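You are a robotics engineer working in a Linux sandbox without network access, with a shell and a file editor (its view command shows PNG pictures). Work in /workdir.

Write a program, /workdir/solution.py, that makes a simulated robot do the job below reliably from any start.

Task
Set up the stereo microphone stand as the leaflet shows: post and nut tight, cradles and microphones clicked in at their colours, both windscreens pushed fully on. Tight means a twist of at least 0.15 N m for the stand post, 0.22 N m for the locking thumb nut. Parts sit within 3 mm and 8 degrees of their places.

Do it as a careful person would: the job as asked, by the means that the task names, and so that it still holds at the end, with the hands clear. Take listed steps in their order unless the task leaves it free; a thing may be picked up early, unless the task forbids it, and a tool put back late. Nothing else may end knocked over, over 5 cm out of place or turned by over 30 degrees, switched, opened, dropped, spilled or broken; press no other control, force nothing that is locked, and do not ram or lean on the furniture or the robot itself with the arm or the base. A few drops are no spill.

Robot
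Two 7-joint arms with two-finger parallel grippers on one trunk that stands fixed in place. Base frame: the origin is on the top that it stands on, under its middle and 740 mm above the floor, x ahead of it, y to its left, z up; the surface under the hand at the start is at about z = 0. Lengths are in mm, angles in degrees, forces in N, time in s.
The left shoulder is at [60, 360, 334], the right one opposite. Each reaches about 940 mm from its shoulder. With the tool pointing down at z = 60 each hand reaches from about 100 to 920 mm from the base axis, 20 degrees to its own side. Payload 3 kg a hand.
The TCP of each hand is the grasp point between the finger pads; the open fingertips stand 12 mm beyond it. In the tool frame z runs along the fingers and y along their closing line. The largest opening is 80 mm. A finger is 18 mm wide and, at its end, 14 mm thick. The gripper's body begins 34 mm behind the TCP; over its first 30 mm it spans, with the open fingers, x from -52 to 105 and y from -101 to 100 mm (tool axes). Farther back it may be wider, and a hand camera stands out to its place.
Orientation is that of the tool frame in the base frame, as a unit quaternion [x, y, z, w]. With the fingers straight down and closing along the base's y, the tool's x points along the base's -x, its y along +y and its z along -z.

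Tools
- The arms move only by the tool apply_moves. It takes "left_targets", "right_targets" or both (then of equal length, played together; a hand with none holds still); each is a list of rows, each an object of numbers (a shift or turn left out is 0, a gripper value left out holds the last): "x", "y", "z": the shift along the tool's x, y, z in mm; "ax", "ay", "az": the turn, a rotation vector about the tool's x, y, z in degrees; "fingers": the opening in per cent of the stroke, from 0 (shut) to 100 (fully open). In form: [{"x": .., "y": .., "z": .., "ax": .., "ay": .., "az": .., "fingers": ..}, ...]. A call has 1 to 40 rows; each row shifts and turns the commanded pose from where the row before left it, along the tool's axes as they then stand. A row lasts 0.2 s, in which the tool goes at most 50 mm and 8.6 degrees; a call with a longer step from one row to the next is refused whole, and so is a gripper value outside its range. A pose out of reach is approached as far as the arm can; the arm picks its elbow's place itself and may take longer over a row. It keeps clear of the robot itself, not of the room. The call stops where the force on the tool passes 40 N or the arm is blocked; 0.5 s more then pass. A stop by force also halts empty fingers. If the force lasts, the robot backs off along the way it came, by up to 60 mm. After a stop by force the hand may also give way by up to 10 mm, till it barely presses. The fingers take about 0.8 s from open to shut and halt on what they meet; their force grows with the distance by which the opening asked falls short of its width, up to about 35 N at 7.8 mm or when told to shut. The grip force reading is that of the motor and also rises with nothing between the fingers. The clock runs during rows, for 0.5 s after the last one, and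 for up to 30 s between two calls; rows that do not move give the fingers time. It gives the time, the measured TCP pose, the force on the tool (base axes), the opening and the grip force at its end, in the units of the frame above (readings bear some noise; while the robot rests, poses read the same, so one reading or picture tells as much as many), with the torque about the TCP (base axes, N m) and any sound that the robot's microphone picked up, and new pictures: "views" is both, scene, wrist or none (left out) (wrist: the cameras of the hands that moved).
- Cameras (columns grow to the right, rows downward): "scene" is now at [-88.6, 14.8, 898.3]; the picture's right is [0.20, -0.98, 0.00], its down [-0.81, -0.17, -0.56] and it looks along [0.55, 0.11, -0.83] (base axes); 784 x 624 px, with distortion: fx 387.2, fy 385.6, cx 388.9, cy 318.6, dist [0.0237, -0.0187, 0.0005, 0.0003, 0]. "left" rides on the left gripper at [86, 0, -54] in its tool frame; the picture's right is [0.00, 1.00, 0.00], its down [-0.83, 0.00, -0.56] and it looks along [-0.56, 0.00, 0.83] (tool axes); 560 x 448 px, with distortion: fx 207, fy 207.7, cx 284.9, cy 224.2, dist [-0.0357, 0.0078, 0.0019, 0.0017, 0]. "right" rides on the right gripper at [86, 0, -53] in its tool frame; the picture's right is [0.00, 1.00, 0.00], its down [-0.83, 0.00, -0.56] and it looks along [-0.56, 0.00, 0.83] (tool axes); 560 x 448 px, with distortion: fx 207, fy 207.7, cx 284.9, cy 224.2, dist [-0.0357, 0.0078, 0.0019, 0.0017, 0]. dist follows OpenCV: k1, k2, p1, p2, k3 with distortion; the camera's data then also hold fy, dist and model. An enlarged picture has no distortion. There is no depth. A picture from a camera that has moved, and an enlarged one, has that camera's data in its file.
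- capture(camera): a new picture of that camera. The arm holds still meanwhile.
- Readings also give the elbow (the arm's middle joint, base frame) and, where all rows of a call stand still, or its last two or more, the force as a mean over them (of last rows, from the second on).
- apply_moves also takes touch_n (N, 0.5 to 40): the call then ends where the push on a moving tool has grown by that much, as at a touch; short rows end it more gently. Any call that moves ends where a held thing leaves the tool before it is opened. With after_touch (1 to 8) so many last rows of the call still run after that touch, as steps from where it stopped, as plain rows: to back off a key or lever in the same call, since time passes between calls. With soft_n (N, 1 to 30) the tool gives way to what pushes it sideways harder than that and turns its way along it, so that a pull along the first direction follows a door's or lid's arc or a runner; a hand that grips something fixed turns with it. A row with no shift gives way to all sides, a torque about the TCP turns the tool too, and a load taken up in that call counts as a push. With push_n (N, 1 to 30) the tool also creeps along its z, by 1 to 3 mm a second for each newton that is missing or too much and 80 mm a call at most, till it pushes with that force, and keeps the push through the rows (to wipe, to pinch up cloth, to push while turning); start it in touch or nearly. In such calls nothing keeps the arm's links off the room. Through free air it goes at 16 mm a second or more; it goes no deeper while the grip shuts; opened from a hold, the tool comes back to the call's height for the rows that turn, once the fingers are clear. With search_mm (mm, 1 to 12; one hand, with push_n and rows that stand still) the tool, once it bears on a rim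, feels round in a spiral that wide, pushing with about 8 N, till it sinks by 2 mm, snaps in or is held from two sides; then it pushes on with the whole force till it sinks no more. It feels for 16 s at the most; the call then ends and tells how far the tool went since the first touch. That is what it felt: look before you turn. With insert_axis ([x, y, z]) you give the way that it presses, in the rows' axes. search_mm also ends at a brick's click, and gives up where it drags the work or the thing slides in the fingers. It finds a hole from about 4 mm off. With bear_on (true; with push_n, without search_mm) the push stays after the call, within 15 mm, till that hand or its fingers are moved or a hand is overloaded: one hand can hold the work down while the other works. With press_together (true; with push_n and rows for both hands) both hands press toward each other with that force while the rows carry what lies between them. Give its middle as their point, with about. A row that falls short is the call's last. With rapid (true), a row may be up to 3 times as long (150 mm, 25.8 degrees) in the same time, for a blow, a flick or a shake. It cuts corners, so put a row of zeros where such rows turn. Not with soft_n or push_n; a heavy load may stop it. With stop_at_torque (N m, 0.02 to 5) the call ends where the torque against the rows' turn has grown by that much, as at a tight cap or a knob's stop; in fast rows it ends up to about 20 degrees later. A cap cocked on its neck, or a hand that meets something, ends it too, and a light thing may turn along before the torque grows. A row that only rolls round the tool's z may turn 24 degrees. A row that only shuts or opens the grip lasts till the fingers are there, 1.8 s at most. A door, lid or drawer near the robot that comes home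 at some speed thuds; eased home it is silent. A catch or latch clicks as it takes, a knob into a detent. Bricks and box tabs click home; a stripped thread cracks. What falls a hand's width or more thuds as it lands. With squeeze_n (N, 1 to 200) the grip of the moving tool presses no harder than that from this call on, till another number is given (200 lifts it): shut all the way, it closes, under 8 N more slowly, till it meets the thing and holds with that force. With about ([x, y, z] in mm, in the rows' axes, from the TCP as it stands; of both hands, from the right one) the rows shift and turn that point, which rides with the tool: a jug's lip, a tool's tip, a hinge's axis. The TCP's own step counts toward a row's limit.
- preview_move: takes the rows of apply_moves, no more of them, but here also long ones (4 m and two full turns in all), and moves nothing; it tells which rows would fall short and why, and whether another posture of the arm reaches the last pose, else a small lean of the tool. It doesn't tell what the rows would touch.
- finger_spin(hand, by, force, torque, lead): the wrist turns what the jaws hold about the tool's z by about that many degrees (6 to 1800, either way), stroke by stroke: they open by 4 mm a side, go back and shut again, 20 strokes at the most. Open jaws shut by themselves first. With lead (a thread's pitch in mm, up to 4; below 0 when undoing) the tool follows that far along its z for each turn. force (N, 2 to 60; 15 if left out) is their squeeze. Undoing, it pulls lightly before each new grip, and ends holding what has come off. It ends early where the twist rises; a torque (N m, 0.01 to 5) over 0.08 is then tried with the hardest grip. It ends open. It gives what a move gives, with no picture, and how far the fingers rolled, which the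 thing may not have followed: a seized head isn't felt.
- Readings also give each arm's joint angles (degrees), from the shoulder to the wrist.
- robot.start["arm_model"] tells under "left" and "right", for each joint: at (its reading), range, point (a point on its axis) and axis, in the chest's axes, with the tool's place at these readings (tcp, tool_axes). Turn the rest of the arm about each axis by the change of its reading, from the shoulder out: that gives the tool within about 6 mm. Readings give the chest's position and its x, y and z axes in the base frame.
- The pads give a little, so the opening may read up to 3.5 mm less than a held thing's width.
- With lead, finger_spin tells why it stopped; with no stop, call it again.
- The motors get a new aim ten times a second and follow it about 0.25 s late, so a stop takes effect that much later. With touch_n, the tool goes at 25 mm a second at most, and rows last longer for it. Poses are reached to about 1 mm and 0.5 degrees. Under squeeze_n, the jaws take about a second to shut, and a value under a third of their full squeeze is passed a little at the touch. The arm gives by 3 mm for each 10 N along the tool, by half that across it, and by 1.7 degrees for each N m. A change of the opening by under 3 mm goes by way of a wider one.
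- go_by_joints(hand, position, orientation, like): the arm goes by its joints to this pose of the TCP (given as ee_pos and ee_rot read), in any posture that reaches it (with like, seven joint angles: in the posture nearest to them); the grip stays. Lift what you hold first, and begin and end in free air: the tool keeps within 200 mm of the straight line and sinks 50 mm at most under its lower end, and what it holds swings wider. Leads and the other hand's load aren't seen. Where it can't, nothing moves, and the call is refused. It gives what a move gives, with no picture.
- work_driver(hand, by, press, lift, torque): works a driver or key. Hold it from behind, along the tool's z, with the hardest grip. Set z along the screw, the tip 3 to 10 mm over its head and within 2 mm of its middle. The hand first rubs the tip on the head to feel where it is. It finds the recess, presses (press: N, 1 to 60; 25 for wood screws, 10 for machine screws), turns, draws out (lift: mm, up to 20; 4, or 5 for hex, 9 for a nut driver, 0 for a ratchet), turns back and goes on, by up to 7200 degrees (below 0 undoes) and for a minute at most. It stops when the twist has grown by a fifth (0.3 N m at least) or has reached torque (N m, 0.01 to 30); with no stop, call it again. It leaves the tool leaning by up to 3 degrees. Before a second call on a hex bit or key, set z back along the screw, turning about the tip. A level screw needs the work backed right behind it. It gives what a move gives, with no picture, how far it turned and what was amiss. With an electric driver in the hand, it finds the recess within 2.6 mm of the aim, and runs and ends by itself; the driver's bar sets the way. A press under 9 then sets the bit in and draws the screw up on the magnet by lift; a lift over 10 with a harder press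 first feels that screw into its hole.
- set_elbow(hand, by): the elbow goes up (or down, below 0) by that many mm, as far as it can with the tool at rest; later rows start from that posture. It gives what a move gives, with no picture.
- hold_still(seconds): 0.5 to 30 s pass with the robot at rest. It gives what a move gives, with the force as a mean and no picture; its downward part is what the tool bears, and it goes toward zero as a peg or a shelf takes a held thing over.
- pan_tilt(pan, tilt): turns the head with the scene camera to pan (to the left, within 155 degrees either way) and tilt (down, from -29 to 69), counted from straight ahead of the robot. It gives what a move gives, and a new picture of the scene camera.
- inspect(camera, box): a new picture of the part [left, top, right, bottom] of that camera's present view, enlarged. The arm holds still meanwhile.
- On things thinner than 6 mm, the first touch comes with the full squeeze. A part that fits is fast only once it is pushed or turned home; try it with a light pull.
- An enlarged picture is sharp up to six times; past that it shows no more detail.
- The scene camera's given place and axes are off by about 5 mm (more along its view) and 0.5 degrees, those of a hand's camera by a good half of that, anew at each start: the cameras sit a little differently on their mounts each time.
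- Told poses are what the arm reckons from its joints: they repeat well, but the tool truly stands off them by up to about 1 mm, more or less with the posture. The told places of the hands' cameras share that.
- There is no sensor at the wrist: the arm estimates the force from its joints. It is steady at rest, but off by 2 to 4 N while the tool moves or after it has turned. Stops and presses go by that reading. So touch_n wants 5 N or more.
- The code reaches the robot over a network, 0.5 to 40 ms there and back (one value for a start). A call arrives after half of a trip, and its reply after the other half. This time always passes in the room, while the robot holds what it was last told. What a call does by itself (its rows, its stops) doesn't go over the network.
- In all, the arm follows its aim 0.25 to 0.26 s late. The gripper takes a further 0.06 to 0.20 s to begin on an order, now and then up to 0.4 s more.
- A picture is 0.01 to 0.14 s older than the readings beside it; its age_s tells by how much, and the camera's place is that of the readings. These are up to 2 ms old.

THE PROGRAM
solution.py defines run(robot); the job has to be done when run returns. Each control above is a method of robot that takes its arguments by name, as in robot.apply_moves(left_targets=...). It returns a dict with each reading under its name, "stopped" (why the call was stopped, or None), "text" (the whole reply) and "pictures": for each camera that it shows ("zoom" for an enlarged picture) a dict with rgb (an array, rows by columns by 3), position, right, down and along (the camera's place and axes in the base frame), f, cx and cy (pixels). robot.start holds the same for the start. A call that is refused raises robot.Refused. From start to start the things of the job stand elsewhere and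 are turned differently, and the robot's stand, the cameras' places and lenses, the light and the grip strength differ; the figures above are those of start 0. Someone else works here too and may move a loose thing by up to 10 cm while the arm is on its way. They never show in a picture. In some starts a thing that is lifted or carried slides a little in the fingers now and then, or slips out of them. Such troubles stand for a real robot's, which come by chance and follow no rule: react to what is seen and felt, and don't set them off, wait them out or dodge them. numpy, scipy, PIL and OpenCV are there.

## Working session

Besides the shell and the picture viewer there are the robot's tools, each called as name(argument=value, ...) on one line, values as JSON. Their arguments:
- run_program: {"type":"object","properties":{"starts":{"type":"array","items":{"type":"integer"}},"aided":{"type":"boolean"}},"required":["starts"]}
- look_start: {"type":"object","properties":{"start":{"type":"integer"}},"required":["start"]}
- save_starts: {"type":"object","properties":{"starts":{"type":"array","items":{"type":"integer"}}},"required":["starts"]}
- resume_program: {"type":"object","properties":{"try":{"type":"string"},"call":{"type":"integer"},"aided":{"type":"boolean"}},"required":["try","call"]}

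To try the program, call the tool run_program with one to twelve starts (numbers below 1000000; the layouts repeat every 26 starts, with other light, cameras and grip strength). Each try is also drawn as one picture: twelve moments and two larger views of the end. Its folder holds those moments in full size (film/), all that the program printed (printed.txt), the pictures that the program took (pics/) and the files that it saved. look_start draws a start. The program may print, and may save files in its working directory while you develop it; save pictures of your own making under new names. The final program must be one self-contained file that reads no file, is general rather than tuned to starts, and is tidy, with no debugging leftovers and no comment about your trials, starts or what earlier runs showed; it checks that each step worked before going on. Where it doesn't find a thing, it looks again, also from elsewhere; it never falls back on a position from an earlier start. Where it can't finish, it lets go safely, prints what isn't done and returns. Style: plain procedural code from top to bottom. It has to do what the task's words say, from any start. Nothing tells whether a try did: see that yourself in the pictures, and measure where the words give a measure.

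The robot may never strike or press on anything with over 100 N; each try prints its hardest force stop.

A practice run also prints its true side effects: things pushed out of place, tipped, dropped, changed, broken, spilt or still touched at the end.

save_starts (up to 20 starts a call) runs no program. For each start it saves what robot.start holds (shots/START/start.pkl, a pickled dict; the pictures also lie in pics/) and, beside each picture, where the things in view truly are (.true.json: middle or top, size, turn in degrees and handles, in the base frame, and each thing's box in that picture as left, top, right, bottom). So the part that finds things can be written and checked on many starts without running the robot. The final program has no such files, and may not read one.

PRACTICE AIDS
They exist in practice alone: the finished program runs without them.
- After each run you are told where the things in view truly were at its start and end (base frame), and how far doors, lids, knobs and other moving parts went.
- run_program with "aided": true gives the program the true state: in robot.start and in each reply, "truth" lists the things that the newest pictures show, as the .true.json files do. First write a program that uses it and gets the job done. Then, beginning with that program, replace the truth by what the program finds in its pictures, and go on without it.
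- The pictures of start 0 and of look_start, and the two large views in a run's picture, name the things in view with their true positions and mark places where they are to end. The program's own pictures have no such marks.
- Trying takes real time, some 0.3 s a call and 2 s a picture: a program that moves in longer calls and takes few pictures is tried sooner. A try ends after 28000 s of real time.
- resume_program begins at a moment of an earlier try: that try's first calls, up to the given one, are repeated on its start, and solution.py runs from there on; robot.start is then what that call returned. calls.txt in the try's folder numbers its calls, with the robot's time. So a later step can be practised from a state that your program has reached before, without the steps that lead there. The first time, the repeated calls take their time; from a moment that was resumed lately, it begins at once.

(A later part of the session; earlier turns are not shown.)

```bash
cd /workdir; cat src/65_survey.py src/70_handling.py
```

```text
# ----------------------------------------------------- looking over the bench

def nearest_hand(job, point):
    return min(SIDE, key=lambda hand: norm(from_shoulder(job, hand, point)))


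def taken(job, name, T):
    """Whether another part is known to be where this one seems to be."""
    core = middle(SHAPES[name], T)
    P = core + 0.6 * (carry(T, SHAPES[name]['cloud'][::7]) - core)
    for other, where in job.place.items():
        if other != name and other != 'caddy':
            Q = carry(inv(where), P)
            within = [(Q @ s[:, :3].T + s[:, 3] < 0).all(1) for s in SHAPES[other]['solids']]
            if np.any(within, axis=0).mean() > 0.35:
                return True
    return False


def find_again(job, views, name, reach):
    """Look for a thing where it was last seen; gives its frame, or None."""
    shape, T = SHAPES[name], job.place[name]
    view = max(views, key=lambda view: share_in_view(view, shape, T))
    sure, T = find_near(view, shape, T, reach)
    return T if sure > SURE else None


def find_afresh(job, views, name):
    """Look for a part all over the board and beside it; gives its frame, or None."""
    shape = SHAPES[name]
    spots = carry(job.board, lattice(np.arange(-195, 160, 3), spread(560, 3), 0))
    on_rest = name == 'bar' and job.bar_rest is None
    spots[:, 2] = BOARD_TOP + 12 if on_rest else ground(job, spots)
    best = (SURE, None)
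    for up in shape['ups']:
        for view in views:
            for sure, T in find_anywhere(view, shape, up, spots):
                if sure > best[0] and not taken(job, name, T):
                    best = (sure, T)
        if best[0] > 0.75:
            break
    return best[1]


def head_views(job):
    for hand in SIDE:
        park(job, hand)
    thirds = [lattice((-190, 190), (y - 190, y + 190), (0, 40)) for y in (280, 0, -280)]
    return [zoom(job, 'scene', carry(job.board, third), 0) for third in thirds]


def hand_views(job):
    """Pictures of the whole board and its surroundings from the hands' cameras."""
    views = []
    for hand in SIDE:
        for x, y in ((0, 440), (-60, 260), (80, 260), (80, 80), (-60, 80)):
            point = carry(job.board, (x, y * SIDE[hand], 0))
            overlook(job, hand, point + 90 * UP)
            views.append(zoom(job, hand, point + circle(190, 0, 12), 0))
        park(job, hand)
    return views


def follow_stand(job):
    """Notice if the stand has been moved, and move what is known of it along."""
    foot = job.place['foot']
    view = zoom(job, 'scene', carry(foot, circles(12, (190, 0), (190, 130))), 0)
    shifts = lattice(spread(110, 3), spread(110, 3), 0)
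    scores = np.sqrt(colour_scores(view, SHAPES['foot'], foot, shifts)) * sum(
        edge_scores(view, SHAPES[name], job.place[name], shifts, 3) for name in job.stand[:2])
    if scores.max() > 1.2 * scores[norm(shifts, axis=1) < 7].max():
        move = frame(shifts[scores.argmax()])
        if 'bar' in job.stand:
            bar = move @ job.place['bar']
            _, bar = match(dict(view, screens=[]), SHAPES['bar'],
                           spun(SHAPES['bar'], bar, bar[:3, 3], 180),
                           lattice(spread(6, 2), spread(6, 2), 0), 2)
            move = bar @ inv(job.place['bar'])
        for name in job.stand:
            job.place[name] = move @ job.place[name]


def survey(job, wanted):
    """Bring the places of all things up to date, and make sure of the wanted one."""
    views = head_views(job)
    loose = [name for name in SHAPES if name not in job.stand and name != 'caddy']
    for name in loose:
        T = find_again(job, views, name, 8) if name in job.place else None
        job.place.pop(name, None)
        if T is not None:
            job.place[name] = T
    if job.stand:
        follow_stand(job)
    for name in loose:
        T = job.place[name] if name in job.place else find_afresh(job, views, name)
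        if name == wanted and (T is None or job.misses.count(name) > 1):
            T = find_afresh(job, hand_views(job), name)
        if T is not None:
            job.place[name] = T
    if job.bar_rest is None:
        job.bar_rest = job.place.get('bar')
    if wanted not in job.place:
        raise Setback(f'the {wanted} is not to be seen')


def find_bench(job):
    """Find the board and the caddy, and learn how each camera shows the board's green."""
    for hand in SIDE:
        T = aside(job, hand)
        glide(job, hand, T, swivel=swivel_to(job, hand, T), opening=STROKE)
    job.lens['scene'] = told_view(call(job, 'pan_tilt', pan=0, tilt=56)['pictures']['scene'])
    within_reach = lattice(np.arange(350, 700, 10), spread(400, 10), BOARD_TOP)
    job.tone = {camera: board_tone(lens, within_reach) for camera, lens in job.lens.items()}
    view = dict(job.lens['scene'], C=job.lens['scene']['C'] @ job.fix['scene'])
    view['board tone'] = job.tone['scene']
    board = find_slab(view, 'green', frame((550, 0, BOARD_TOP)), (400, 700))
    job.board = frame(board[:3, 3]) @ turn('z', wrap(bearing(board[:, 0]), 90))
    caddy = raised(find_slab(view, 'wood', raised(job.board, 5), (156, 385)), -5)
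    view = zoom(job, 'scene', carry(caddy, SHAPES['caddy']['points']), 20)
    finds = [find_near(view, SHAPES['caddy'], caddy @ turn('z', yaw), 10) for yaw in (0, 180)]
    job.place['caddy'] = max(finds, key=lambda find: find[0])[1]


def calibrate(job, hand):
    """Learn how a hand's camera sits, from the fingers and from four sides of the foot's stud."""
    foot, fingers = SHAPES['foot'], fingers_shape(STROKE)
    overlook(job, hand, middle(foot, job.place['foot']))
    T = tool(job, hand)
    tips = [zoom(job, hand, carry(T, lattice((-10, 10), (side * 36, side * 64), (-18, 10))), 0)
            for side in (-1, 1)]
    tips = [dict(view, screens=[]) for view in tips]
    shifts = lattice(spread(7, 0.7), spread(7, 0.7), spread(15, 1.4))
    scores = sum(edge_scores(v, fingers, T, -shifts @ v['C'][:3, :3].T, 0.8, 60) for v in tips)
    rough = frame(shifts[scores.argmax()])
    x, _ = adjust(lambda x: [(v, fingers, T, v['C'] @ rough @ twist(x)) for v in tips],
                  (3, 3, 3, 0.3, 0.3, 0.3), (1, 0.7, 0.5, 0.3, 0.2))
    job.fix[hand] = job.fix[hand] @ rough @ twist(x)
    tips = [dict(view, C=view['C'] @ rough @ twist(x)) for view in tips]

    views = [zoom(job, hand, outline(job, 'foot'), 35)]
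    sure, F = find_near(views[0], foot, job.place['foot'], 36)
    if sure < 0.4:
        raise Setback('the foot is not where it was')
    F = job.place['foot'] = frame(np.r_[F[:2, 3], BOARD_TOP])
    stud = carry(F, 33 * UP)
    for roll, pitch, ahead in ((70, 20, (0, 0, 90)), (-30, -12, (20, 25, 110)),
                               (-130, 15, (0, 0, 90))):
        yaw = heading(job, hand, stud) + SIDE[hand] * roll
        X = downward(stud, yaw) @ turn('y', pitch) @ inv(frame(ahead))
        travel(job, hand, raised(X, headroom(job, hand, [X], 20)), rest=2)
        views.append(zoom(job, hand, stud + circles(12, (14, -10), (6, 10)), 9))
    x, met = adjust(lambda x: [(v, fingers, T, v['C'] @ twist(x[:6])) for v in tips]
                    + [(v, foot, frame(x[6:]) @ F, v['C'] @ twist(x[:6])) for v in views],
                    (1, 1, 1, 0.3, 0.3, 0.3, 3, 3, 3), (2, 1.5, 1, 0.7, 0.5, 0.5))
    if met[:2].max() < 0.5 or np.median(met[2:]) < 0.5:
        raise Setback(f'the {hand} camera could not be calibrated')
    job.fix[hand] = job.fix[hand] @ twist(x[:6])
    return F[:3, 3] + x[6:]


def get_ready(job):
    """Find the bench, and make the three cameras agree on where the foot stands."""
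    find_bench(job)
    survey(job, 'foot')
    seen = {'scene': job.place['foot'][:3, 3]}
    for hand in SIDE:
        seen[hand] = calibrate(job, hand)
        park(job, hand)
    if norm(seen['left'] - seen['right']) > 6:
        raise Setback('the foot was moved')
    foot = np.r_[(seen['left'] + seen['right'])[:2] / 2, BOARD_TOP]
    for hand in SIDE:
        job.offset[hand] = job.offset[hand] + foot - seen[hand]
        job.aim[hand] = frame(foot - seen[hand]) @ job.aim[hand]
    C = job.lens['scene']['C'] @ job.fix['scene']
    job.fix['scene'] = job.fix['scene'] @ swing(*carry(inv(C), [seen['scene'], foot]))
    job.place, job.stand, job.bar_rest = {'foot': frame(foot)}, ['foot'], None
    find_bench(job)


# ------------------------------------------------------------ handling parts

def seat_of(job, name):
    base, seat, _ = SEATS[name]
    return job.place[base] @ seat


def rested(job, name, T):
    """T stood upright and on the ground, where it nearly is so."""
    pivot = frame(middle(SHAPES[name], T))
    if angle(T[:3, 2], UP) < 3.5:
        T = pivot @ swing(T[:3, 2], UP) @ inv(pivot) @ T
        drop = ground(job, T[None, :3, 3])[0] - T[2, 3]
        T = raised(T, drop) if abs(drop) < 2.5 else T
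    return T


def look_down_on(job, hand, name):
    """Measure a loose part and its neighbours from above."""
    overlook(job, hand, middle(SHAPES[name], job.place[name]))
    view = zoom(job, hand, outline(job, name), 55)
    T = find_again(job, [view], name, 18)
    if T is None:
        del job.place[name]
        job.misses.append(name)
        raise Setback(f'the {name} is not where it was')
    job.place[name] = T
    for other in set(job.place) - set(job.stand) - {name}:
        if share_in_view(view, SHAPES[other], job.place[other]) > 0.3:
            T, met = refit([view], SHAPES[other], job.place[other], (4, 4, 0.2, 0, 0, 1),
                           (6, 5, 4, 3, 2, 1))
            if met > 0.4:
                job.place[other] = T
    return view


def close_on(job, hand, T, across):
    """Come in along the fingers to T, and shut them on something of this width."""
    try:
        glide(job, hand, T @ frame((0, 0, -4)), pace=5, touch_n=12)
        settle(job, hand, T)
        opening = width(job, hand)
        set_fingers(job, hand, 0)
        if not -3.5 < width(job, hand) - across < 1.5:
            set_fingers(job, hand, opening)
            raise Setback('the fingers did not close on the part alone')
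    except Setback:
        job.bad_grips.append(T)
        glide(job, hand, T @ frame((0, 0, -50)), pace=20)
        raise


def pick_up(job, hand, name, goal):
    """Take a loose part by a grip that lets the hand put it at the goal."""
    shape = SHAPES[name]
    views = [look_down_on(job, hand, name)]
    job.place[name] = rested(job, name, job.place[name])
    for looked_twice in (False, True):
        _, T, opening, across = plan_grip(job, hand, name, goal)
        if T is None:
            raise Setback(f'the {hand} hand has no room to take the {name}')
        hover = T @ frame((0, 0, -55))
        if norm(untwist(inv(job.aim[hand]) @ hover)) > 12:
            travel(job, hand, hover, opening=opening, rest=2)
        else:
            glide(job, hand, hover, opening=opening)
        if not looked_twice:
            views.append(zoom(job, hand, outline(job, name), 10))
            sure, found = polish(views, shape, job.place[name])
            if max(sure, polish(views[1:], shape, found)[0]) < 0.4:
                raise Setback(f'the {name} has moved')
            job.place[name] = rested(job, name, found)
    close_on(job, hand, T, across)
    job.held[hand] = (name, inv(job.place.pop(name)) @ tool(job, hand))
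    glide(job, hand, raised(hover, 10), pace=20)


def find_close_up(views, shape, T, axes, reach, give):
    """Find a part near T in close pictures; reach and give are shifts and turns in `axes`."""
    local = inv(axes) @ T
    turns = lattice(*[spread(r, 3) for r in reach[3:]])
    shifts = lattice(*[spread(r, 1) for r in reach[:3]]) @ axes[:3, :3].T
    frames = [axes @ twist(np.r_[0, 0, 0, t]) @ local for t in turns]
    _, far = match(views[0], shape, frames, shifts, 1)
    near, met = refit(views, shape, T, give, (1.5, 1, 0.7, 0.5, 0.4), axes)
    far, far_met = refit(views, shape, far, give, (1.5, 1, 0.7, 0.5, 0.4), axes)
    return (far, far_met) if far_met > met + 0.08 else (near, met)


def look_in_hand(job, hand):
    """Measure how the held part sits between the fingers."""
    name, grip = job.held[hand]
    shape, T = SHAPES[name], tool(job, hand)
    P = carry(inv(grip), shape['cloud'])
    P = P[(P[:, 2] > -16) & (np.abs(P[:, 0]) < 65)]
    view = zoom(job, hand, carry(T, P), 9, colours=False)
    found, met = find_close_up([view], shape, T @ inv(grip), T, (9, 0, 9, 0, 21, 0),
                               (2, 1, 2, 0.3, 3, 1))
    if met < 0.35:
        raise Setback(f'the {name} is not seen in the fingers')
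    job.held[hand] = (name, inv(found) @ T)


def measure(job, hand, name, about, stations, give):
    """Measure a part of the stand around a point, from these tool frames."""
    P = outline(job, name)
    P = P[norm(P - about, axis=1) < (45 if name in ('bar', 'foot', 'post') else 110)]
    P = P[P[:, 2] > BOARD_TOP + 22]
    views = []
    for T in stations:
        glide(job, hand, T, pace=25, rest=2)
        views.append(zoom(job, hand, P, 8, colours=False))
    T, met = find_close_up(views, SHAPES[name], job.place[name], frame(about),
                           (9, 9, 0, 0, 0, 9 if give[5] else 0), give)
    if met < 0.3:
        raise Setback(f'the {name} is not seen in its place')
    job.place[name] = T


def line_up(job, hand, name):
    """Measure the held part and its seat; gives the tool frame that seats the part."""
    base, _, slide = SEATS[name]
    goal, grip = seat_of(job, name), job.held[hand][1]
    T = easiest(job, hand, name, raised(goal, 2), grip, [width(job, hand)], obstacles(job))[1]
    if T is None:
        raise Setback(f'the {name} cannot be put on as it is held')
    spin = inv(raised(goal, 2)) @ T @ inv(grip)
    above = raised(T, slide + 22)
    if 'windscreen' in name:
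        above = frame(-25 * goal[:3, 2]) @ above
    stations = [above @ frame((0, y, 0)) for y in (-30, 30)]
    travel(job, hand, stations[0])
    about = carry(goal, slide * UP) if name in THREADS else goal[:3, 3]
    measure(job, hand, base, about, stations, FREEDOM[base.split()[-1]])
    look_in_hand(job, hand)
    T = seat_of(job, name) @ spin @ job.held[hand][1]
    if gap(np.vstack([finger_boxes(width(job, hand)), HAND_BOXES]), raised(T, 1),
           obstacles(job)) == 0:
        raise Setback(f'the {name} has slid too far in the fingers')
    return T


# How far each part of the stand may be shifted and turned from where it is expected.
FREEDOM = {'foot': (3, 3, 0.3, 0, 0, 0), 'post': (3, 3, 1, 0, 0, 0), 'ring': (1, 1, 3, 0, 0, 0),
           'bar': (2, 2, 1, 0.1, 0.1, 3), 'nut': (1, 1, 3, 0, 0, 0),
           'cradle': (2, 2, 1, 0.2, 0.2, 3), 'microphone': (2, 2, 1, 1, 1, 3),
           'windscreen': (2, 2, 1, 1, 1, 2)}


def feed(job, hand, T, start, end, lag=2.0):
    """Lower the tool in short steps between two heights over T, till something holds it up.

    Gives the height that it got to."""
    for height in np.linspace(start, end, int((start - end) / 3) + 2)[1:]:
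        play(job, hand, way(job.aim[hand], raised(T, height), 1.6), rest=1)
        reached = tool(job, hand)[2, 3] - T[2, 3]
        if reached - height > lag:
            break
    return reached


def slide_on(job, hand, name, stop, push):
    """Slide the held part down till it is `stop` mm short of its seat, and lean on it a little."""
    slide = SEATS[name][2]
    for nudges in (((0, 0), (0.8, 0), (-0.8, 0)), ((0, 0), (0, 0.8), (0, -0.8))):
        seat = line_up(job, hand, name)
        glide(job, hand, raised(seat, slide + 12), pace=20)
        for nudge in nudges:
            T = frame(carry(turn('z', yaw_of(seat)), nudge + (0,))) @ seat
            settle(job, hand, raised(T, slide + 2))
            if feed(job, hand, T, slide + 2, stop - push) < stop + 1.8:
                return T
            play(job, hand, way(job.aim[hand], raised(T, slide + 5), 4))
        glide(job, hand, raised(seat, slide + 22), pace=20)
    raise Setback(f'the {name} does not go on')


def let_go(job, hand):
    name, grip = job.held.pop(hand)
    job.place[name] = tool(job, hand) @ inv(grip)
    set_fingers(job, hand, width(job, hand) + 12)


def back_away(job, hand, distance=40):
    glide(job, hand, job.aim[hand] @ frame((0, 0, -distance)), pace=15)


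def lean_on(job, hand, T, force):
    """Lower the fingers from just above T till they push down with this force."""
    settle(job, hand, raised(T, 2.5))
    play(job, hand, [], rest=3)
    idle = job.readings[hand + '_contact_force'][2]
    for height in np.arange(1.0, -7.0, -0.6):
        play(job, hand, [raised(T, height)], rest=3)
        if job.readings[hand + '_contact_force'][2] - idle > force:
            return
    raise Setback('the fingers met nothing to press on')


def free_spot(job, hand):
    """The roomiest spot of the board that is handy for this arm."""
    spots = carry(job.board, lattice(spread(100, 20), spread(330, 20), 0))
    slabs = carry(job.board, lattice(spread(160, 10), spread(400, 10), 0))
    cloud = np.vstack([obstacles(job)[::5], slabs[ground(job, slabs) > BOARD_TOP]])
    room = norm(spots[:, None, :2] - cloud[:, :2], axis=2).min(1)
    reach = np.array([norm(from_shoulder(job, hand, spot)) for spot in spots])
    return spots[(np.minimum(room, 100) - np.abs(reach - 520) / 10).argmax()]


def put_aside(job, hand):
    """Set what the hand holds down on a free spot of the board, the best way up that it can."""
    name, grip = job.held[hand]
    shape, spot, cloud = SHAPES[name], free_spot(job, hand), obstacles(job)
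    options = []
    for rank, up in enumerate(shape['ups'] + [-grip[:3, 2]]):
        for yaw in range(0, 360, 30):
            R = turn('z', yaw) @ swing(up, UP)
            low = np.r_[middle(shape, R)[:2], carry(R, shape['cloud'])[:, 2].min()]
            cost, T = easiest(job, hand, name, frame(spot - low) @ R, grip,
                              [width(job, hand) + 12], cloud)
            options.append((cost + 20 * rank, T))
    T = min(options, key=lambda option: option[0])[1]
    T = downward(spot + 14 * UP, heading(job, hand, spot)) if T is None else T
    travel(job, hand, raised(T, 25))
    feed(job, hand, T, 25, -4)
    let_go(job, hand)
    back_away(job, hand, 55)
```

```bash
cd /workdir; cat src/80_steps.py; cat dev/hooks.py; cat ed.py; cat dev/opt.json
```

```text
# ------------------------------------------------------- the leaflet's steps

def confirm(job, hand, name, tolerance):
    """Look whether a part that was let go sits in its place; gives its shift from there."""
    goal = job.place[name] = seat_of(job, name)
    stations = [job.aim[hand] @ frame((0, y, 0)) for y in (-25, 25)]
    lift = headroom(job, hand, stations)
    if lift:
        glide(job, hand, raised(job.aim[hand], lift), pace=20)
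    about = carry(goal, 100 * UP) if name == 'post' else middle(SHAPES[name], goal)
    measure(job, hand, name, about, [raised(T, lift) for T in stations],
            FREEDOM[name.split()[-1]])
    off = inv(goal) @ job.place[name]
    if norm(off[:3, 3]) > tolerance or angle(off[:3, 2], UP) > 5:
        raise Setback(f'the {name} sits {norm(off[:3, 3]):.1f} mm off its place')
    return off[:3, 3]


def spin(job, hand, by, torque):
    """Turn what is between the fingers clockwise; tells whether it held this torque."""
    reply = call(job, 'finger_spin', hand=hand, by=by, force=20, torque=torque, lead=PITCH)
    job.aim[hand] = tool(job, hand)
    return 'rose to the torque' in reply['text']


def tighten(job, hand, tight):
    """Run a thread down, then give it a firm last twist."""
    for _ in range(5):
        if spin(job, hand, 900, 1.1 * tight):
            if spin(job, hand, 40, 1.45 * tight) or spin(job, hand, 40, 1.1 * tight):
                return True
    return False


def screw_on(job, hand, name):
    tight, length = THREADS[name]
    slide_on(job, hand, name, length, 1.5)
    grip = job.held[hand][1]
    _, across, in_line = SHAPES[name]['grips'][0]
    if norm(grip[:3, 3] - in_line[:3, 3]) > 2 or angle(grip[:3, 2], -UP) > 2:
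        let_go(job, hand)
        back_away(job, hand, 55)
        point = carry(seat_of(job, name) @ in_line, (0, 0, -length))
        T = downward(point, heading(job, hand, point))
        travel(job, hand, raised(T, 55), opening=across + 20)
        close_on(job, hand, T, across)
    job.held.pop(hand, None)
    job.place[name] = seat_of(job, name)
    firm = tighten(job, hand, tight)
    back_away(job, hand, 30)
    confirm(job, hand, name, 2.0)
    if not firm:
        raise Setback(f'the {name} does not get tight')


def lay_on(job, hand, name):
    slide_on(job, hand, name, 0, 0.8)
    let_go(job, hand)
    back_away(job, hand)
    confirm(job, hand, name, 2.5)


def clicked(job):
    return bool(job.sounds) and job.sounds[-1] != 'pop'


def press_home(job, hand, top, opening):
    """Press on top of a part with the fingertips; tells whether its clip took."""
    T = downward(top + 12 * UP, yaw_of(job.aim[hand]))
    glide(job, hand, raised(T, 20), pace=20, opening=opening, rest=2)
    for force in (6, 11):
        lean_on(job, hand, T, force)
        play(job, hand, way(job.aim[hand], raised(T, 5), 3))
        if clicked(job):
            break
    glide(job, hand, raised(T, 25), pace=15, opening=50)
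    return clicked(job)


def click_cradle(job, hand, name):
    job.sounds.clear()
    slide_on(job, hand, name, 0, 2.5)
    let_go(job, hand)
    back_away(job, hand)
    if not clicked(job) and not press_home(job, hand, carry(seat_of(job, name), 38 * UP), 12):
        raise Setback(f'the {name} does not click in')
    confirm(job, hand, name, 2.5)


def turn_round(job, hand, name):
    """Draw a cradle off its peg and click it on again the other way round."""
    _, across, grip = SHAPES[name]['grips'][-1]
    T = min((job.place[name] @ turn('z', a) @ grip for a in (0, 180)),
            key=lambda T: wrist_angle(job, hand, T))
    grip = inv(job.place[name]) @ T
    stations = [T @ frame((0, y, -50)) for y in (-25, 25)]
    travel(job, hand, stations[0], opening=across + 20)
    measure(job, hand, name, T[:3, 3], stations, FREEDOM['cradle'])
    T = job.place[name] @ grip
    glide(job, hand, raised(T, 40))
    close_on(job, hand, T, across)
    job.stand.remove(name)
    job.held[hand] = (name, inv(job.place.pop(name)) @ tool(job, hand))
    play(job, hand, way(job.aim[hand], raised(T, 14), 1.0))
    glide(job, hand, raised(T, 35), pace=15)
    T = raised(T, 35) @ turn('z', 180)
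    glide(job, hand, T, swivel=swivel_to(job, hand, T))
    click_cradle(job, hand, name)
    job.stand.append(name)


def click_microphone(job, hand, name):
    """A cradle's clip takes the microphone one way round only, though its ends look alike."""
    for _ in range(3):
        job.sounds.clear()
        slide_on(job, hand, name, 0.5, 0)
        let_go(job, hand)
        back_away(job, hand)
        confirm(job, hand, name, 2.0)
        if press_home(job, hand, job.place[name][:3, 3] + 10 * UP, 0):
            return
        pick_up(job, hand, name, seat_of(job, name))
        park(job, hand)
        turn_round(job, OTHER[hand], SEATS[name][0])
        park(job, OTHER[hand])
    raise Setback(f'the {name} does not click in')


def hold_down(job, hand, name):
    """Keep a microphone in its clip with the shut fingertips, slanting in over its tail."""
    T = job.place[name]
    T = (downward(carry(T, (0, 0, -3)) + 10 * UP, bearing(T[:3, 2])) @ turn('y', -50)
         @ frame((-9, 0, -12)))
    waiting = raised(T @ frame((0, 0, -90)), 15)
    travel(job, hand, waiting, opening=0)
    glide(job, hand, raised(T, 12), pace=25)
    job.retreat[hand] = [raised(T, 12), waiting]
    lean_on(job, hand, T, 6.5)


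def withdraw(job, hand):
    """Take a hand out of close quarters by the way that was noted for it."""
    for T in job.retreat.pop(hand, []):
        glide(job, hand, T, pace=12)


def push_home(job, hand, T, axis):
    """Ease the windscreen along the microphone's axis to T, or till it bottoms."""
    play(job, hand, way(job.aim[hand], frame(3 * axis) @ T, 1.0), rest=3)
    idle = axis @ job.readings[hand + '_contact_force']
    for _ in range(12):
        left = axis @ (tool(job, hand) - T)[:3, 3]
        if left < 0.2 or axis @ job.readings[hand + '_contact_force'] - idle > 3:
            return
        play(job, hand, [frame(-min(left, 0.6) * axis) @ job.aim[hand]], rest=3)


def push_windscreen(job, hand, name):
    microphone, _, slide = SEATS[name]
    helper = OTHER[hand]
    job.sounds[:] = ['snap']
    T = line_up(job, hand, name)
    axis = job.place[microphone][:3, 2]
    glide(job, hand, frame((slide + 12) * axis + 50 * UP) @ T, pace=25)
    glide(job, hand, frame((slide + 12) * axis) @ T, pace=20)
    job.retreat[hand] = [job.aim[hand]]
    hold_down(job, helper, microphone)
    seat = T @ inv(job.held[hand][1])
    look_in_hand(job, hand)
    T = seat @ job.held[hand][1]
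    settle(job, hand, frame((slide + 3) * axis) @ T)
    push_home(job, hand, T, axis)
    let_go(job, hand)
    job.retreat[hand] = [frame(15 * axis) @ T, frame(15 * axis + 50 * UP) @ T]
    withdraw(job, hand)
    withdraw(job, helper)
    park(job, helper)
    glide(job, hand, downward(carry(job.place[microphone], 30 * UP) + 55 * UP, yaw_of(T)),
          pace=20, opening=STROKE)
    if not clicked(job):
        press_home(job, hand, job.place[microphone][:3, 3] + 10 * UP, 0)
    confirm(job, hand, name, 2.5)


STEPS = [(screw_on, ['post']), (lay_on, ['ring']), (lay_on, ['bar']), (screw_on, ['nut']),
         (click_cradle, ['red cradle', 'white cradle']),
         (click_microphone, ['red microphone', 'white microphone']),
         (push_windscreen, ['first windscreen', 'second windscreen'])]


def fit_part(job, fitting, name):
    survey(job, name)
    hand = 'right' if 'windscreen' in name else nearest_hand(job, job.place[name][:3, 3])
    pick_up(job, hand, name, seat_of(job, name))
    fitting(job, hand, name)
    job.stand.append(name)


def clear_hands(job):
    """Leave both hands empty and aside."""
    for hand in sorted(SIDE, key=lambda hand: hand not in job.held):
        withdraw(job, hand)
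    for hand in sorted(SIDE, key=lambda hand: hand in job.held):
        if hand in job.held and width(job, hand) < 6:
            del job.held[hand]
        if hand in job.held:
            put_aside(job, hand)
        park(job, hand)


def attempt(job, action, *arguments):
    """Do something; after a setback, say so and make the hands free. Tells whether it worked."""
    try:
        action(job, *arguments)
        return True
    except Setback as setback:
        print(f'Setback: {setback}.')
    for _ in range(3):
        try:
            clear_hands(job)
            break
        except Setback as setback:
            print(f'Setback: {setback}.')
    return False


def assemble(job):
    """Go through the steps in order, and stop at one that cannot be done."""
    if not any(attempt(job, get_ready) for _ in range(4)):
        return
    for fitting, names in STEPS:
        for name in names * 6:
            if name not in job.stand and attempt(job, fit_part, fitting, name):
                print(f'The {name} is on.')
        if not set(names) <= set(job.stand):
            return


def new_job(robot):
    """All that is known of the robot and of the things."""
    lenses = {camera: told_view(picture) for camera, picture in robot.start['pictures'].items()}
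    job = SimpleNamespace(
        robot=robot, readings=dict(robot.start), sounds=[], lens=lenses, tone={},
        fix={camera: np.eye(4) for camera in lenses},
        offset={camera: np.zeros(3) for camera in lenses},
        board=None, bar_rest=None, place={}, stand=[], held={}, retreat={}, bad_grips=[], misses=[])
    job.aim = {hand: tool(job, hand) for hand in SIDE}
    job.mount = {hand: inv(job.aim[hand]) @ lenses[hand]['C'] for hand in SIDE}
    return job


def run(robot):
    job = new_job(robot)
    assemble(job)
    attempt(job, clear_hands)
    missing = [name for name in SEATS if name not in job.stand]
    print('Not done: ' + ', '.join(missing) + '.' if missing else 'The stand is set up.')


# ======== DEV HOOKS
import time as _time, pickle as _pickle, json as _json, os as _os, traceback as _tb
np.set_printoptions(suppress=True, linewidth=200, precision=2)
_D = dict(n=0, clock=0.0, truth={}, pic=0, t0=_time.time(), job=None)
_OPT = _json.load(open('/workdir/dev/opt.json'))
def _log(*a):
    with open('log.txt', 'a') as f: print(f"[{_D['n']} {_D['clock']:.0f}s]", *a, file=f)
def _p(T):
    if T is None: return 'None'
    return f"{T[:3,3].round(1)} z{T[:3,2].round(2)} xb{bearing(T[:3,0]):.1f}"
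def _name(shape):
    return next((n for n, s in SHAPES.items() if s is shape), '?')
def _draw(tag, views, shape, T, T0=None):
    ims = []
    for v in views:
        im = v['rgb'][:, :, ::-1].copy()
        for X, col in ((T0, (0, 0, 255)), (T, (0, 255, 0))):
            if X is not None:
                P, _ = edges_seen(v, shape, X, v['C'])
                for q in project(v, carry(X, P)):
                    cv2.circle(im, tuple(np.round(q * 16).astype(int).tolist()), 16, col, -1, cv2.LINE_AA, 4)
        ims.append(im)
    H = max(i.shape[0] for i in ims)
    cv2.imwrite(f"fit_{_D['n']:04d}_{tag.replace(' ', '_')}.jpg", np.hstack([np.pad(i, ((0, H - i.shape[0]), (0, 0), (0, 0))) for i in ims]), [1, 90])
def _wrap(name, after=None, before=None):
    f = globals()[name]
    def g(*a, **k):
        s = before(*a, **k) if before else None
        t = _time.process_time()
        r = f(*a, **k)
        _D['dt'] = _time.process_time() - t; _D['s'] = s
        if after: after(r, *a, **k)
        return r
    globals()[name] = g
def _a_call(r, job, control, **k):
    _D['n'] += 1; _D['clock'] = r.get('clock', _D['clock'])
    for t in r.get('truth', []) or []: _D['truth'][t['name']] = t
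    extra = [l for l in r['text'].split('\n') if l and not l.startswith(('clock', 'left_', 'right_', 'chest', 'head pan', 'left joints', 'right joints'))]
    if extra and control not in ('inspect', 'capture', 'pan_tilt'): _log('  !', control, extra)
    with open('trace.txt', 'a') as f:
        for h in SIDE:
            if h + '_targets' in k or k.get('hand') == h:
                R = job.readings
                print(_D['n'], f"{_D['clock']:.1f}", control[:6], h[0], np.array(R[h + '_ee_pos']), f"yaw {yaw_of(tool(job, h)):.1f} lean {angle(tool(job, h)[:3, 2], -UP):.1f}", 'F', np.array(R[h + '_contact_force']), 'w', R[h + '_gripper_width'], R[h + '_grasp_force'], 'j', np.array(R[h + '_joint angles']).round(), 'e', np.array(R[h + '_elbow']).round(), file=f)
_wrap('call', _a_call)
def _a_near(r, view, shape, T, reach):
    if norm(view['C'][:3, 3] - T[:3, 3]) < 600 or r[0] < 0.65:
        _log('  near', _name(shape), f'{r[0]:.2f}', _p(r[1]), 'moved', (middle(shape, r[1]) - middle(shape, T)).round(1))
        _draw('near ' + _name(shape), [view], shape, r[1])
_wrap('find_near', _a_near)
_wrap('find_anywhere', lambda r, view, shape, up, spots: _D.setdefault('any', []).extend(round(float(s), 2) for s, T in r))
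def _a_afresh(r, job, views, name):
    _log('  afresh', name, _p(r), sorted(_D.pop('any', []))[::-1][:5], f"{_D['dt']:.1f}s")
_wrap('find_afresh', _a_afresh)
def _a_close(r, views, shape, T, axes, reach, give):
    _log('  close', _name(shape), len(views), f'{r[1]:.2f}', _p(r[0]), 'd', untwist(inv(axes) @ r[0] @ inv(T) @ axes).round(1), f"{_D['dt']:.1f}s")
    _draw('close ' + _name(shape), views, shape, r[0])
    if _OPT.get('dump'): _pickle.dump(([{k: x for k, x in v.items() if isinstance(k, str) and k != 'screens'} | dict(screens=[(_name(s) if _name(s) != '?' else s, b) for s, b in v['screens']]) for v in views], _name(shape), T, axes, reach, give), open(f"close_{_D['n']:04d}.pkl", 'wb'))
_wrap('find_close_up', _a_close)
_wrap('find_bench', lambda r, job: _log('bench', _p(job.board), 'caddy', _p(job.place['caddy']), job.tone))
_wrap('calibrate', lambda r, job, hand: _log('calibrate', hand, r, untwist(job.fix[hand])))
_wrap('get_ready', lambda r, job: _log('ready', job.offset, untwist(job.fix['scene'])))
_wrap('plan_grip', lambda r, job, hand, name, goal: _log('  plan', name, hand, f'{r[0]:.1f}', _p(r[1]), r[2:], f"{_D['dt']:.1f}s"))
_wrap('close_on', lambda r, job, hand, T, across: _log('  closed', width(job, hand), untwist(inv(T) @ tool(job, hand)), job.readings[hand + '_contact_force']))
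_wrap('feed', lambda r, job, hand, T, start, end, **k: _log('  feed', start, end, f'-> {r:.1f}', _p(T), job.readings[hand + '_contact_force']))
_wrap('lean_on', lambda r, job, hand, T, force: _log('  lean', force, (tool(job, hand) - T)[:3, 3], job.readings[hand + '_contact_force']))
_wrap('push_home', lambda r, job, hand, T, axis: _log('  pushed', (tool(job, hand) - T)[:3, 3], job.readings[hand + '_contact_force']))
_wrap('confirm', lambda r, job, hand, name, tol: _log('  CONFIRM', name, r))
def _yaws(job, camera='scene'):
    if 'truth' in job.robot.start:
        r = call(job, 'capture', camera=camera)
        _log('  TRUE', ' '.join(f"{t['name'].split()[-1][:4]}{np.array(t['centre']).astype(int).tolist()}/{t['yaw']:.0f}/{t['tilt']}".replace(' ', '') for t in r.get('truth', []) if t['centre'][2] > 80 and 'leaf' not in t['name'] or 'foot' in t['name']))
_wrap('spin', lambda r, job, hand, by, torque: _yaws(job, hand) if r or by < 100 else 0)
_wrap('head_views', lambda r, job: _yaws(job))
_wrap('follow_stand', lambda r, job: _log('  STAND MOVED', _p(job.place['foot'])) if norm(_D['s'] - job.place['foot']) > 0 else 0, lambda job: job.place['foot'])
def _b_fit(job, fitting, name):
    _log('=====', name, f"real {_time.time() - _D['t0']:.0f}")
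    _pickle.dump({k: v for k, v in vars(job).items() if k != 'robot'} | dict(arm_model=job.robot.start['arm_model'], lens={c: {k: x for k, x in v.items() if isinstance(k, str)} for c, v in job.lens.items()}), open(f"job_{_D['n']:04d}.pkl", 'wb'))
_wrap('fit_part', before=_b_fit)
_print = print
def print(*a, **k):
    if 'file' not in k: _log('>>>', *a)
    _print(*a, **k)
_run = run
def run(robot):
    if robot.start['clock'] > 0:
        state = _pickle.load(open(_OPT['resume'], 'rb'))
        _D['n'] = int(_OPT['resume'][-8:-4])
        robot.start['arm_model'] = state.pop('arm_model')
        globals()['new_job'] = lambda robot: SimpleNamespace(robot=robot, **state)
        globals()['get_ready'] = lambda job: None
    try:
        _run(robot)
    except Exception:
        _log(_tb.format_exc()); raise
    _print('calls', _D['n'], 'clock', _D['clock'], 'real', round(_time.time() - _D['t0']), 'cpu', round(_time.process_time()))
def _true(job, *names):
    r = call(job, 'capture', camera='scene')
    _log('TRUE', [(t['name'], t['centre'], t['yaw'], t['tilt']) for t in r.get('truth', []) if any(n in t['name'] for n in names)])
import glob
def sub(old,new):
    hits=[f for f in glob.glob('/workdir/src/*.py')+['/workdir/dev/hooks.py'] if old in open(f).read()]
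    assert len(hits)==1 and open(hits[0]).read().count(old)==1,(hits,old[:80])
    s=open(hits[0]).read(); open(hits[0],'w').write(s.replace(old,new))
def fn(name,new):
    import re
    for f in glob.glob('/workdir/src/*.py'):
        s=open(f).read(); m=re.search(r'^def '+name+r'\(.*?(?=\n\n\n|\n*\Z)',s,re.S|re.M)
        if m:
            open(f,'w').write(s[:m.start()]+new.strip('\n')+s[m.end():] if new else s[:m.start()]+s[m.end()+3:]); return
    raise Exception(name)
{"dump":1,"resume":"/workdir/runs/023_start0/job_0281.pkl"}
```

```bash
cd /workdir; ls runs | tail -8; ls runs/026_start0 | head -80; tail -60 runs/026_start0/log.txt | cut -c1-260
```

```text
022_start44
022_start47
022_start48
022_start51
023_start0
024_start0
025_start0
026_start0
calls.txt
close_0303.pkl
close_0304.pkl
close_0321.pkl
close_0372.pkl
close_0386.pkl
close_0387.pkl
close_0404.pkl
close_0411.pkl
close_0412.pkl
close_0426.pkl
close_0460.pkl
close_0461.pkl
close_0474.pkl
close_0526.pkl
close_0539.pkl
close_0540.pkl
close_0555.pkl
close_0562.pkl
close_0563.pkl
close_0579.pkl
close_0613.pkl
close_0614.pkl
close_0628.pkl
close_0648.pkl
close_0671.pkl
close_0672.pkl
close_0682.pkl
close_0709.pkl
film
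film.png
fit_0290_near_red_microphone.jpg
fit_0303_close_red_cradle.jpg
fit_0304_close_red_microphone.jpg
fit_0321_close_red_microphone.jpg
fit_0359_near_red_microphone.jpg
fit_0372_close_red_cradle.jpg
fit_0386_close_bar.jpg
fit_0387_close_red_cradle.jpg
fit_0404_close_red_cradle.jpg
fit_0411_close_red_cradle.jpg
fit_0412_close_red_microphone.jpg
fit_0426_close_red_microphone.jpg
fit_0447_near_white_microphone.jpg
fit_0460_close_white_cradle.jpg
fit_0461_close_white_microphone.jpg
fit_0474_close_white_microphone.jpg
fit_0509_near_white_microphone.jpg
fit_0526_close_white_cradle.jpg
fit_0539_close_bar.jpg
fit_0540_close_white_cradle.jpg
fit_0555_close_white_cradle.jpg
fit_0562_close_white_cradle.jpg
fit_0563_close_white_microphone.jpg
fit_0579_close_white_microphone.jpg
fit_0600_near_first_windscreen.jpg
fit_0613_close_red_microphone.jpg
fit_0614_close_first_windscreen.jpg
fit_0628_close_first_windscreen.jpg
fit_0648_close_first_windscreen.jpg
fit_0656_near_second_windscreen.jpg
fit_0671_close_white_microphone.jpg
fit_0672_close_second_windscreen.jpg
fit_0682_close_second_windscreen.jpg
fit_0709_close_second_windscreen.jpg
job_0281.pkl
job_0439.pkl
job_0592.pkl
job_0648.pkl
log.txt
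pics
printed.txt
solution.py
trace.txt
[449 817s]   plan white microphone right 8.8 [ 509.5 -111.8   27.2] z[-0.  0. -1.] xb124.5 (40, 20) 2.1s
[453 825s]   closed 19.1 [-0.39  0.11 -0.64 -0.1  -0.05  0.05] [2.2, 0.2, 2.7]
[460 834s]   close white cradle 2 0.60 [450.5  76.3 146. ] z[ 0. -0.  1.] xb-4.8 d [ 0.   1.  -0.9 -0.   0.  -0.2] 0.1s
[461 834s]   close white microphone 1 0.85 [420.5  77.  216.4] z[-0.09 -1.   -0.  ] xb-48.3 d [ 0.3  0.4  0.5 -0.  -0.1  0.3] 0.2s
[468 842s]   feed 15 0.5 -> 1.2 [448.1  43.  183.8] z[-0.  0. -1.] xb-94.6 [-0.9, -2.2, 0.1]
[474 848s]   close white microphone 2 0.84 [450.4  75.7 178.5] z[-0.08 -1.    0.01] xb77.5 d [-0.1 -0.5 -0.  -0.4  0.   0.4] 0.1s
[474 848s]   CONFIRM white microphone [-0.04  0.11  0.52]
[490 868s]   lean 6 [ 0.39  0.25 -1.04] [-0.2, -3.0, 8.8]
[505 887s]   lean 11 [ 0.19  0.75 -1.24] [-0.8, -2.2, 11.4]
[509 891s]   near white microphone 0.83 [451.2  76.1 178.8] z[-0.08 -1.    0.03] xb84.0 moved [0.8 0.4 0.3]
[509 891s]   plan white microphone right 4.8 [448.5  42.3 182.7] z[-0.   -0.03 -1.  ] xb-94.6 (40, 20) 1.2s
[511 895s]   plan white microphone right 4.7 [453.7 110.2 181.6] z[-0.   -0.01 -1.  ] xb-94.5 (40, 20) 1.1s
[519 906s]   closed 18.8 [ 0.24  0.12  0.04 -0.    0.1  -0.04] [0.4, -1.8, -0.5]
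[526 919s]   close white cradle 2 0.58 [450.1  75.7 146.4] z[ 0. -0.  1.] xb-5.1 d [-0.4 -0.5  0.4 -0.   0.1 -0.3] 0.1s
[531 925s]   closed 31.5 [-0.11  0.02 -0.42  0.45 -0.13  0.09] [2.0, 0.8, -0.8]
[532 929s]   ! apply_moves ['heard: pop']
[539 938s]   close bar 2 0.73 [525.5  69.3 138.1] z[0. 0. 1.] xb-5.0 d [ 0.1 -0.7  0.1 -0.  -0.  -0.2] 0.1s
[540 938s]   close white cradle 1 0.90 [453.  106.5 182.6] z[0. 0. 1.] xb175.8 d [ 0.5  0.1 -0.8  0.1  0.2 -0.4] 0.1s
[548 947s]   ! apply_moves ['heard: snap']
[548 947s]   feed 13 -2.5 -> -0.1 [451.4  75.7 169.7] z[ 0.01 -0.01 -1.  ] xb174.4 [-4.5, 0.0, 7.2]
[555 953s]   close white cradle 2 0.75 [450.2  75.  147.2] z[0. 0. 1.] xb-4.8 d [-0.5 -0.9  0.1 -0.1  0.1  0.2] 0.1s
[555 953s]   CONFIRM white cradle [-0.47 -0.92  0.06]
[562 963s]   close white cradle 2 0.73 [450.   75.4 146.1] z[0. 0. 1.] xb-4.7 d [-0.2  0.5 -1.2  0.  -0.   0.1] 0.1s
[563 963s]   close white microphone 1 0.96 [419.8  78.1 215.9] z[-0.09 -1.   -0.01] xb-86.2 d [-1.3  0.6  0.6 -0.  -0.5  0.5] 0.2s
[573 974s]   feed 15 0.5 -> 0.9 [453.2 107.8 182.1] z[-0.   -0.01 -1.  ] xb-94.1 [-1.7, 0.6, -0.9]
[579 979s]   close white microphone 2 0.82 [450.   74.9 178.4] z[-0.08 -1.    0.01] xb76.6 d [-0.1 -0.6 -0.1 -0.4  0.   0.2] 0.1s
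[579 979s]   CONFIRM white microphone [-0.11  0.04  0.57]
[590 993s]   ! apply_moves ['heard: snap']
[590 993s]   lean 6 [ 0.09  1.04 -0.19] [-1.2, 0.3, 5.9]
[592 995s] >>> The white microphone is on.
[592 995s] ===== first windscreen real 736
[597 998s]   TRUE foot[526,70,30]/-155/0 ring[526,69,134]/158/0 bar[525,70,148]/-4/0 post[526,70,96]/91/0 nut[526,70,154]/47/0 crad[451,75,166]/-4/0 micr[450,73,180]/-4/11 crad[600,65,166]/-4/0 micr[600,63,180]/-4/11
[600 1002s]   near first windscreen 0.94 [ 389.9 -157.5   32. ] z[ 1. -0.  0.] xb180.0 moved [0.7 0.7 0.2]
[600 1002s]   plan first windscreen right 4.7 [ 415.9 -157.5   37.1] z[ 0. -0. -1.] xb-0.1 (45, 36) 0.1s
[602 1006s]   plan first windscreen right 4.6 [ 416.  -156.9   36.6] z[ 0. -0. -1.] xb-0.1 (45, 36) 0.1s
[606 1013s]   closed 34.8 [ 0.12 -0.28  0.   -0.34  0.14 -0.13] [1.0, 0.5, -0.3]
[613 1021s]   close red microphone 2 0.85 [600.2  65.6 178.9] z[-0.08 -1.    0.  ] xb61.7 d [ 0.5  1.1 -0.1 -0.1  0.   0.7] 0.1s
[614 1021s]   close first windscreen 1 0.76 [569.2  59.7 235.6] z[-0.1  -0.99  0.01] xb63.0 d [ 0.3  0.3  0.1 -0.   0.2  0.1] 0.1s
[627 1042s]   lean 6.5 [0.28 0.3  0.71] [-2.6, 2.5, 10.4]
[628 1042s]   close first windscreen 1 0.80 [593.5 -10.1 179.1] z[-0.09 -1.    0.01] xb93.1 d [ 0.5  0.1  0.1 -0.   0.8  0.1] 0.1s
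[637 1060s]   pushed [ 0.56 -0.02  0.22] [0.1, -2.9, 0.3]
[648 1076s]   close first windscreen 2 0.63 [598.2  33.9 178.6] z[-0.07 -1.   -0.  ] xb-45.6 d [ 0.9  0.2 -0.5  0.2 -0.   0.6] 0.1s
[648 1076s]   CONFIRM first windscreen [-0.4  -0.64 -0.28]
[648 1076s] >>> The first windscreen is on.
[648 1076s] ===== second windscreen real 901
[653 1079s]   TRUE foot[526,70,30]/-155/0 ring[527,69,134]/159/0 bar[526,70,148]/-3/0 wind[597,10,179]/-4/90 post[526,70,96]/91/0 nut[526,70,154]/47/0 crad[451,75,166]/-4/0 micr[451,73,180]/-3/11 crad[600,66,166]/-4/0 micr[600,64,180]/-4/11
[656 1082s]   near second windscreen 0.93 [ 390.  -217.4   31.2] z[ 1. -0.  0.] xb179.9 moved [ 0.7  1.4 -0.5]
[656 1082s]   plan second windscreen right 1.5 [ 416.  -217.4   36.3] z[ 0. -0. -1.] xb-0.1 (56, 36) 0.1s
[658 1087s]   plan second windscreen right 1.5 [ 415.9 -217.3   36.5] z[ 0. -0. -1.] xb-0.1 (56, 36) 0.1s
[664 1095s]   closed 34.8 [ 0.15 -0.39  0.14  0.12 -0.3  -0.34] [0.0, 0.8, -1.9]
[671 1103s]   close white microphone 2 0.83 [450.7  75.5 178.1] z[-0.07 -1.    0.01] xb74.1 d [ 1.1  0.5 -0.4  0.1 -0.   0.7] 0.1s
[672 1103s]   close second windscreen 1 0.83 [419.6  68.8 234.6] z[-0.07 -1.    0.02] xb84.3 d [ 0.4  0.1 -0.2 -0.   0.7 -0. ] 0.1s
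[677 1113s]   ! apply_moves ['the left upper arm leant on something, up to 5 N']
[681 1118s]   lean 6.5 [ 0.32 -0.3   1.56] [-0.6, 1.8, 9.5]
[682 1118s]   close second windscreen 1 0.78 [445.5  -0.3 178.6] z[-0.06 -1.    0.01] xb90.3 d [ 0.1  0.1 -0.2 -0.  -0.1 -0.1] 0.1s
[698 1144s]   pushed [-2.34  0.15 -0.12] [-5.7, -7.9, 2.7]
[709 1159s]   close second windscreen 2 0.65 [446.8  43.1 179.2] z[-0.14 -0.99 -0.01] xb-86.2 d [-3.6 -0.2  0.7  0.8 -0.  -4.5] 0.1s
[709 1159s]   CONFIRM second windscreen [0.97 1.72 0.53]
[709 1159s] >>> The second windscreen is on.
[710 1163s] >>> The stand is set up.
```

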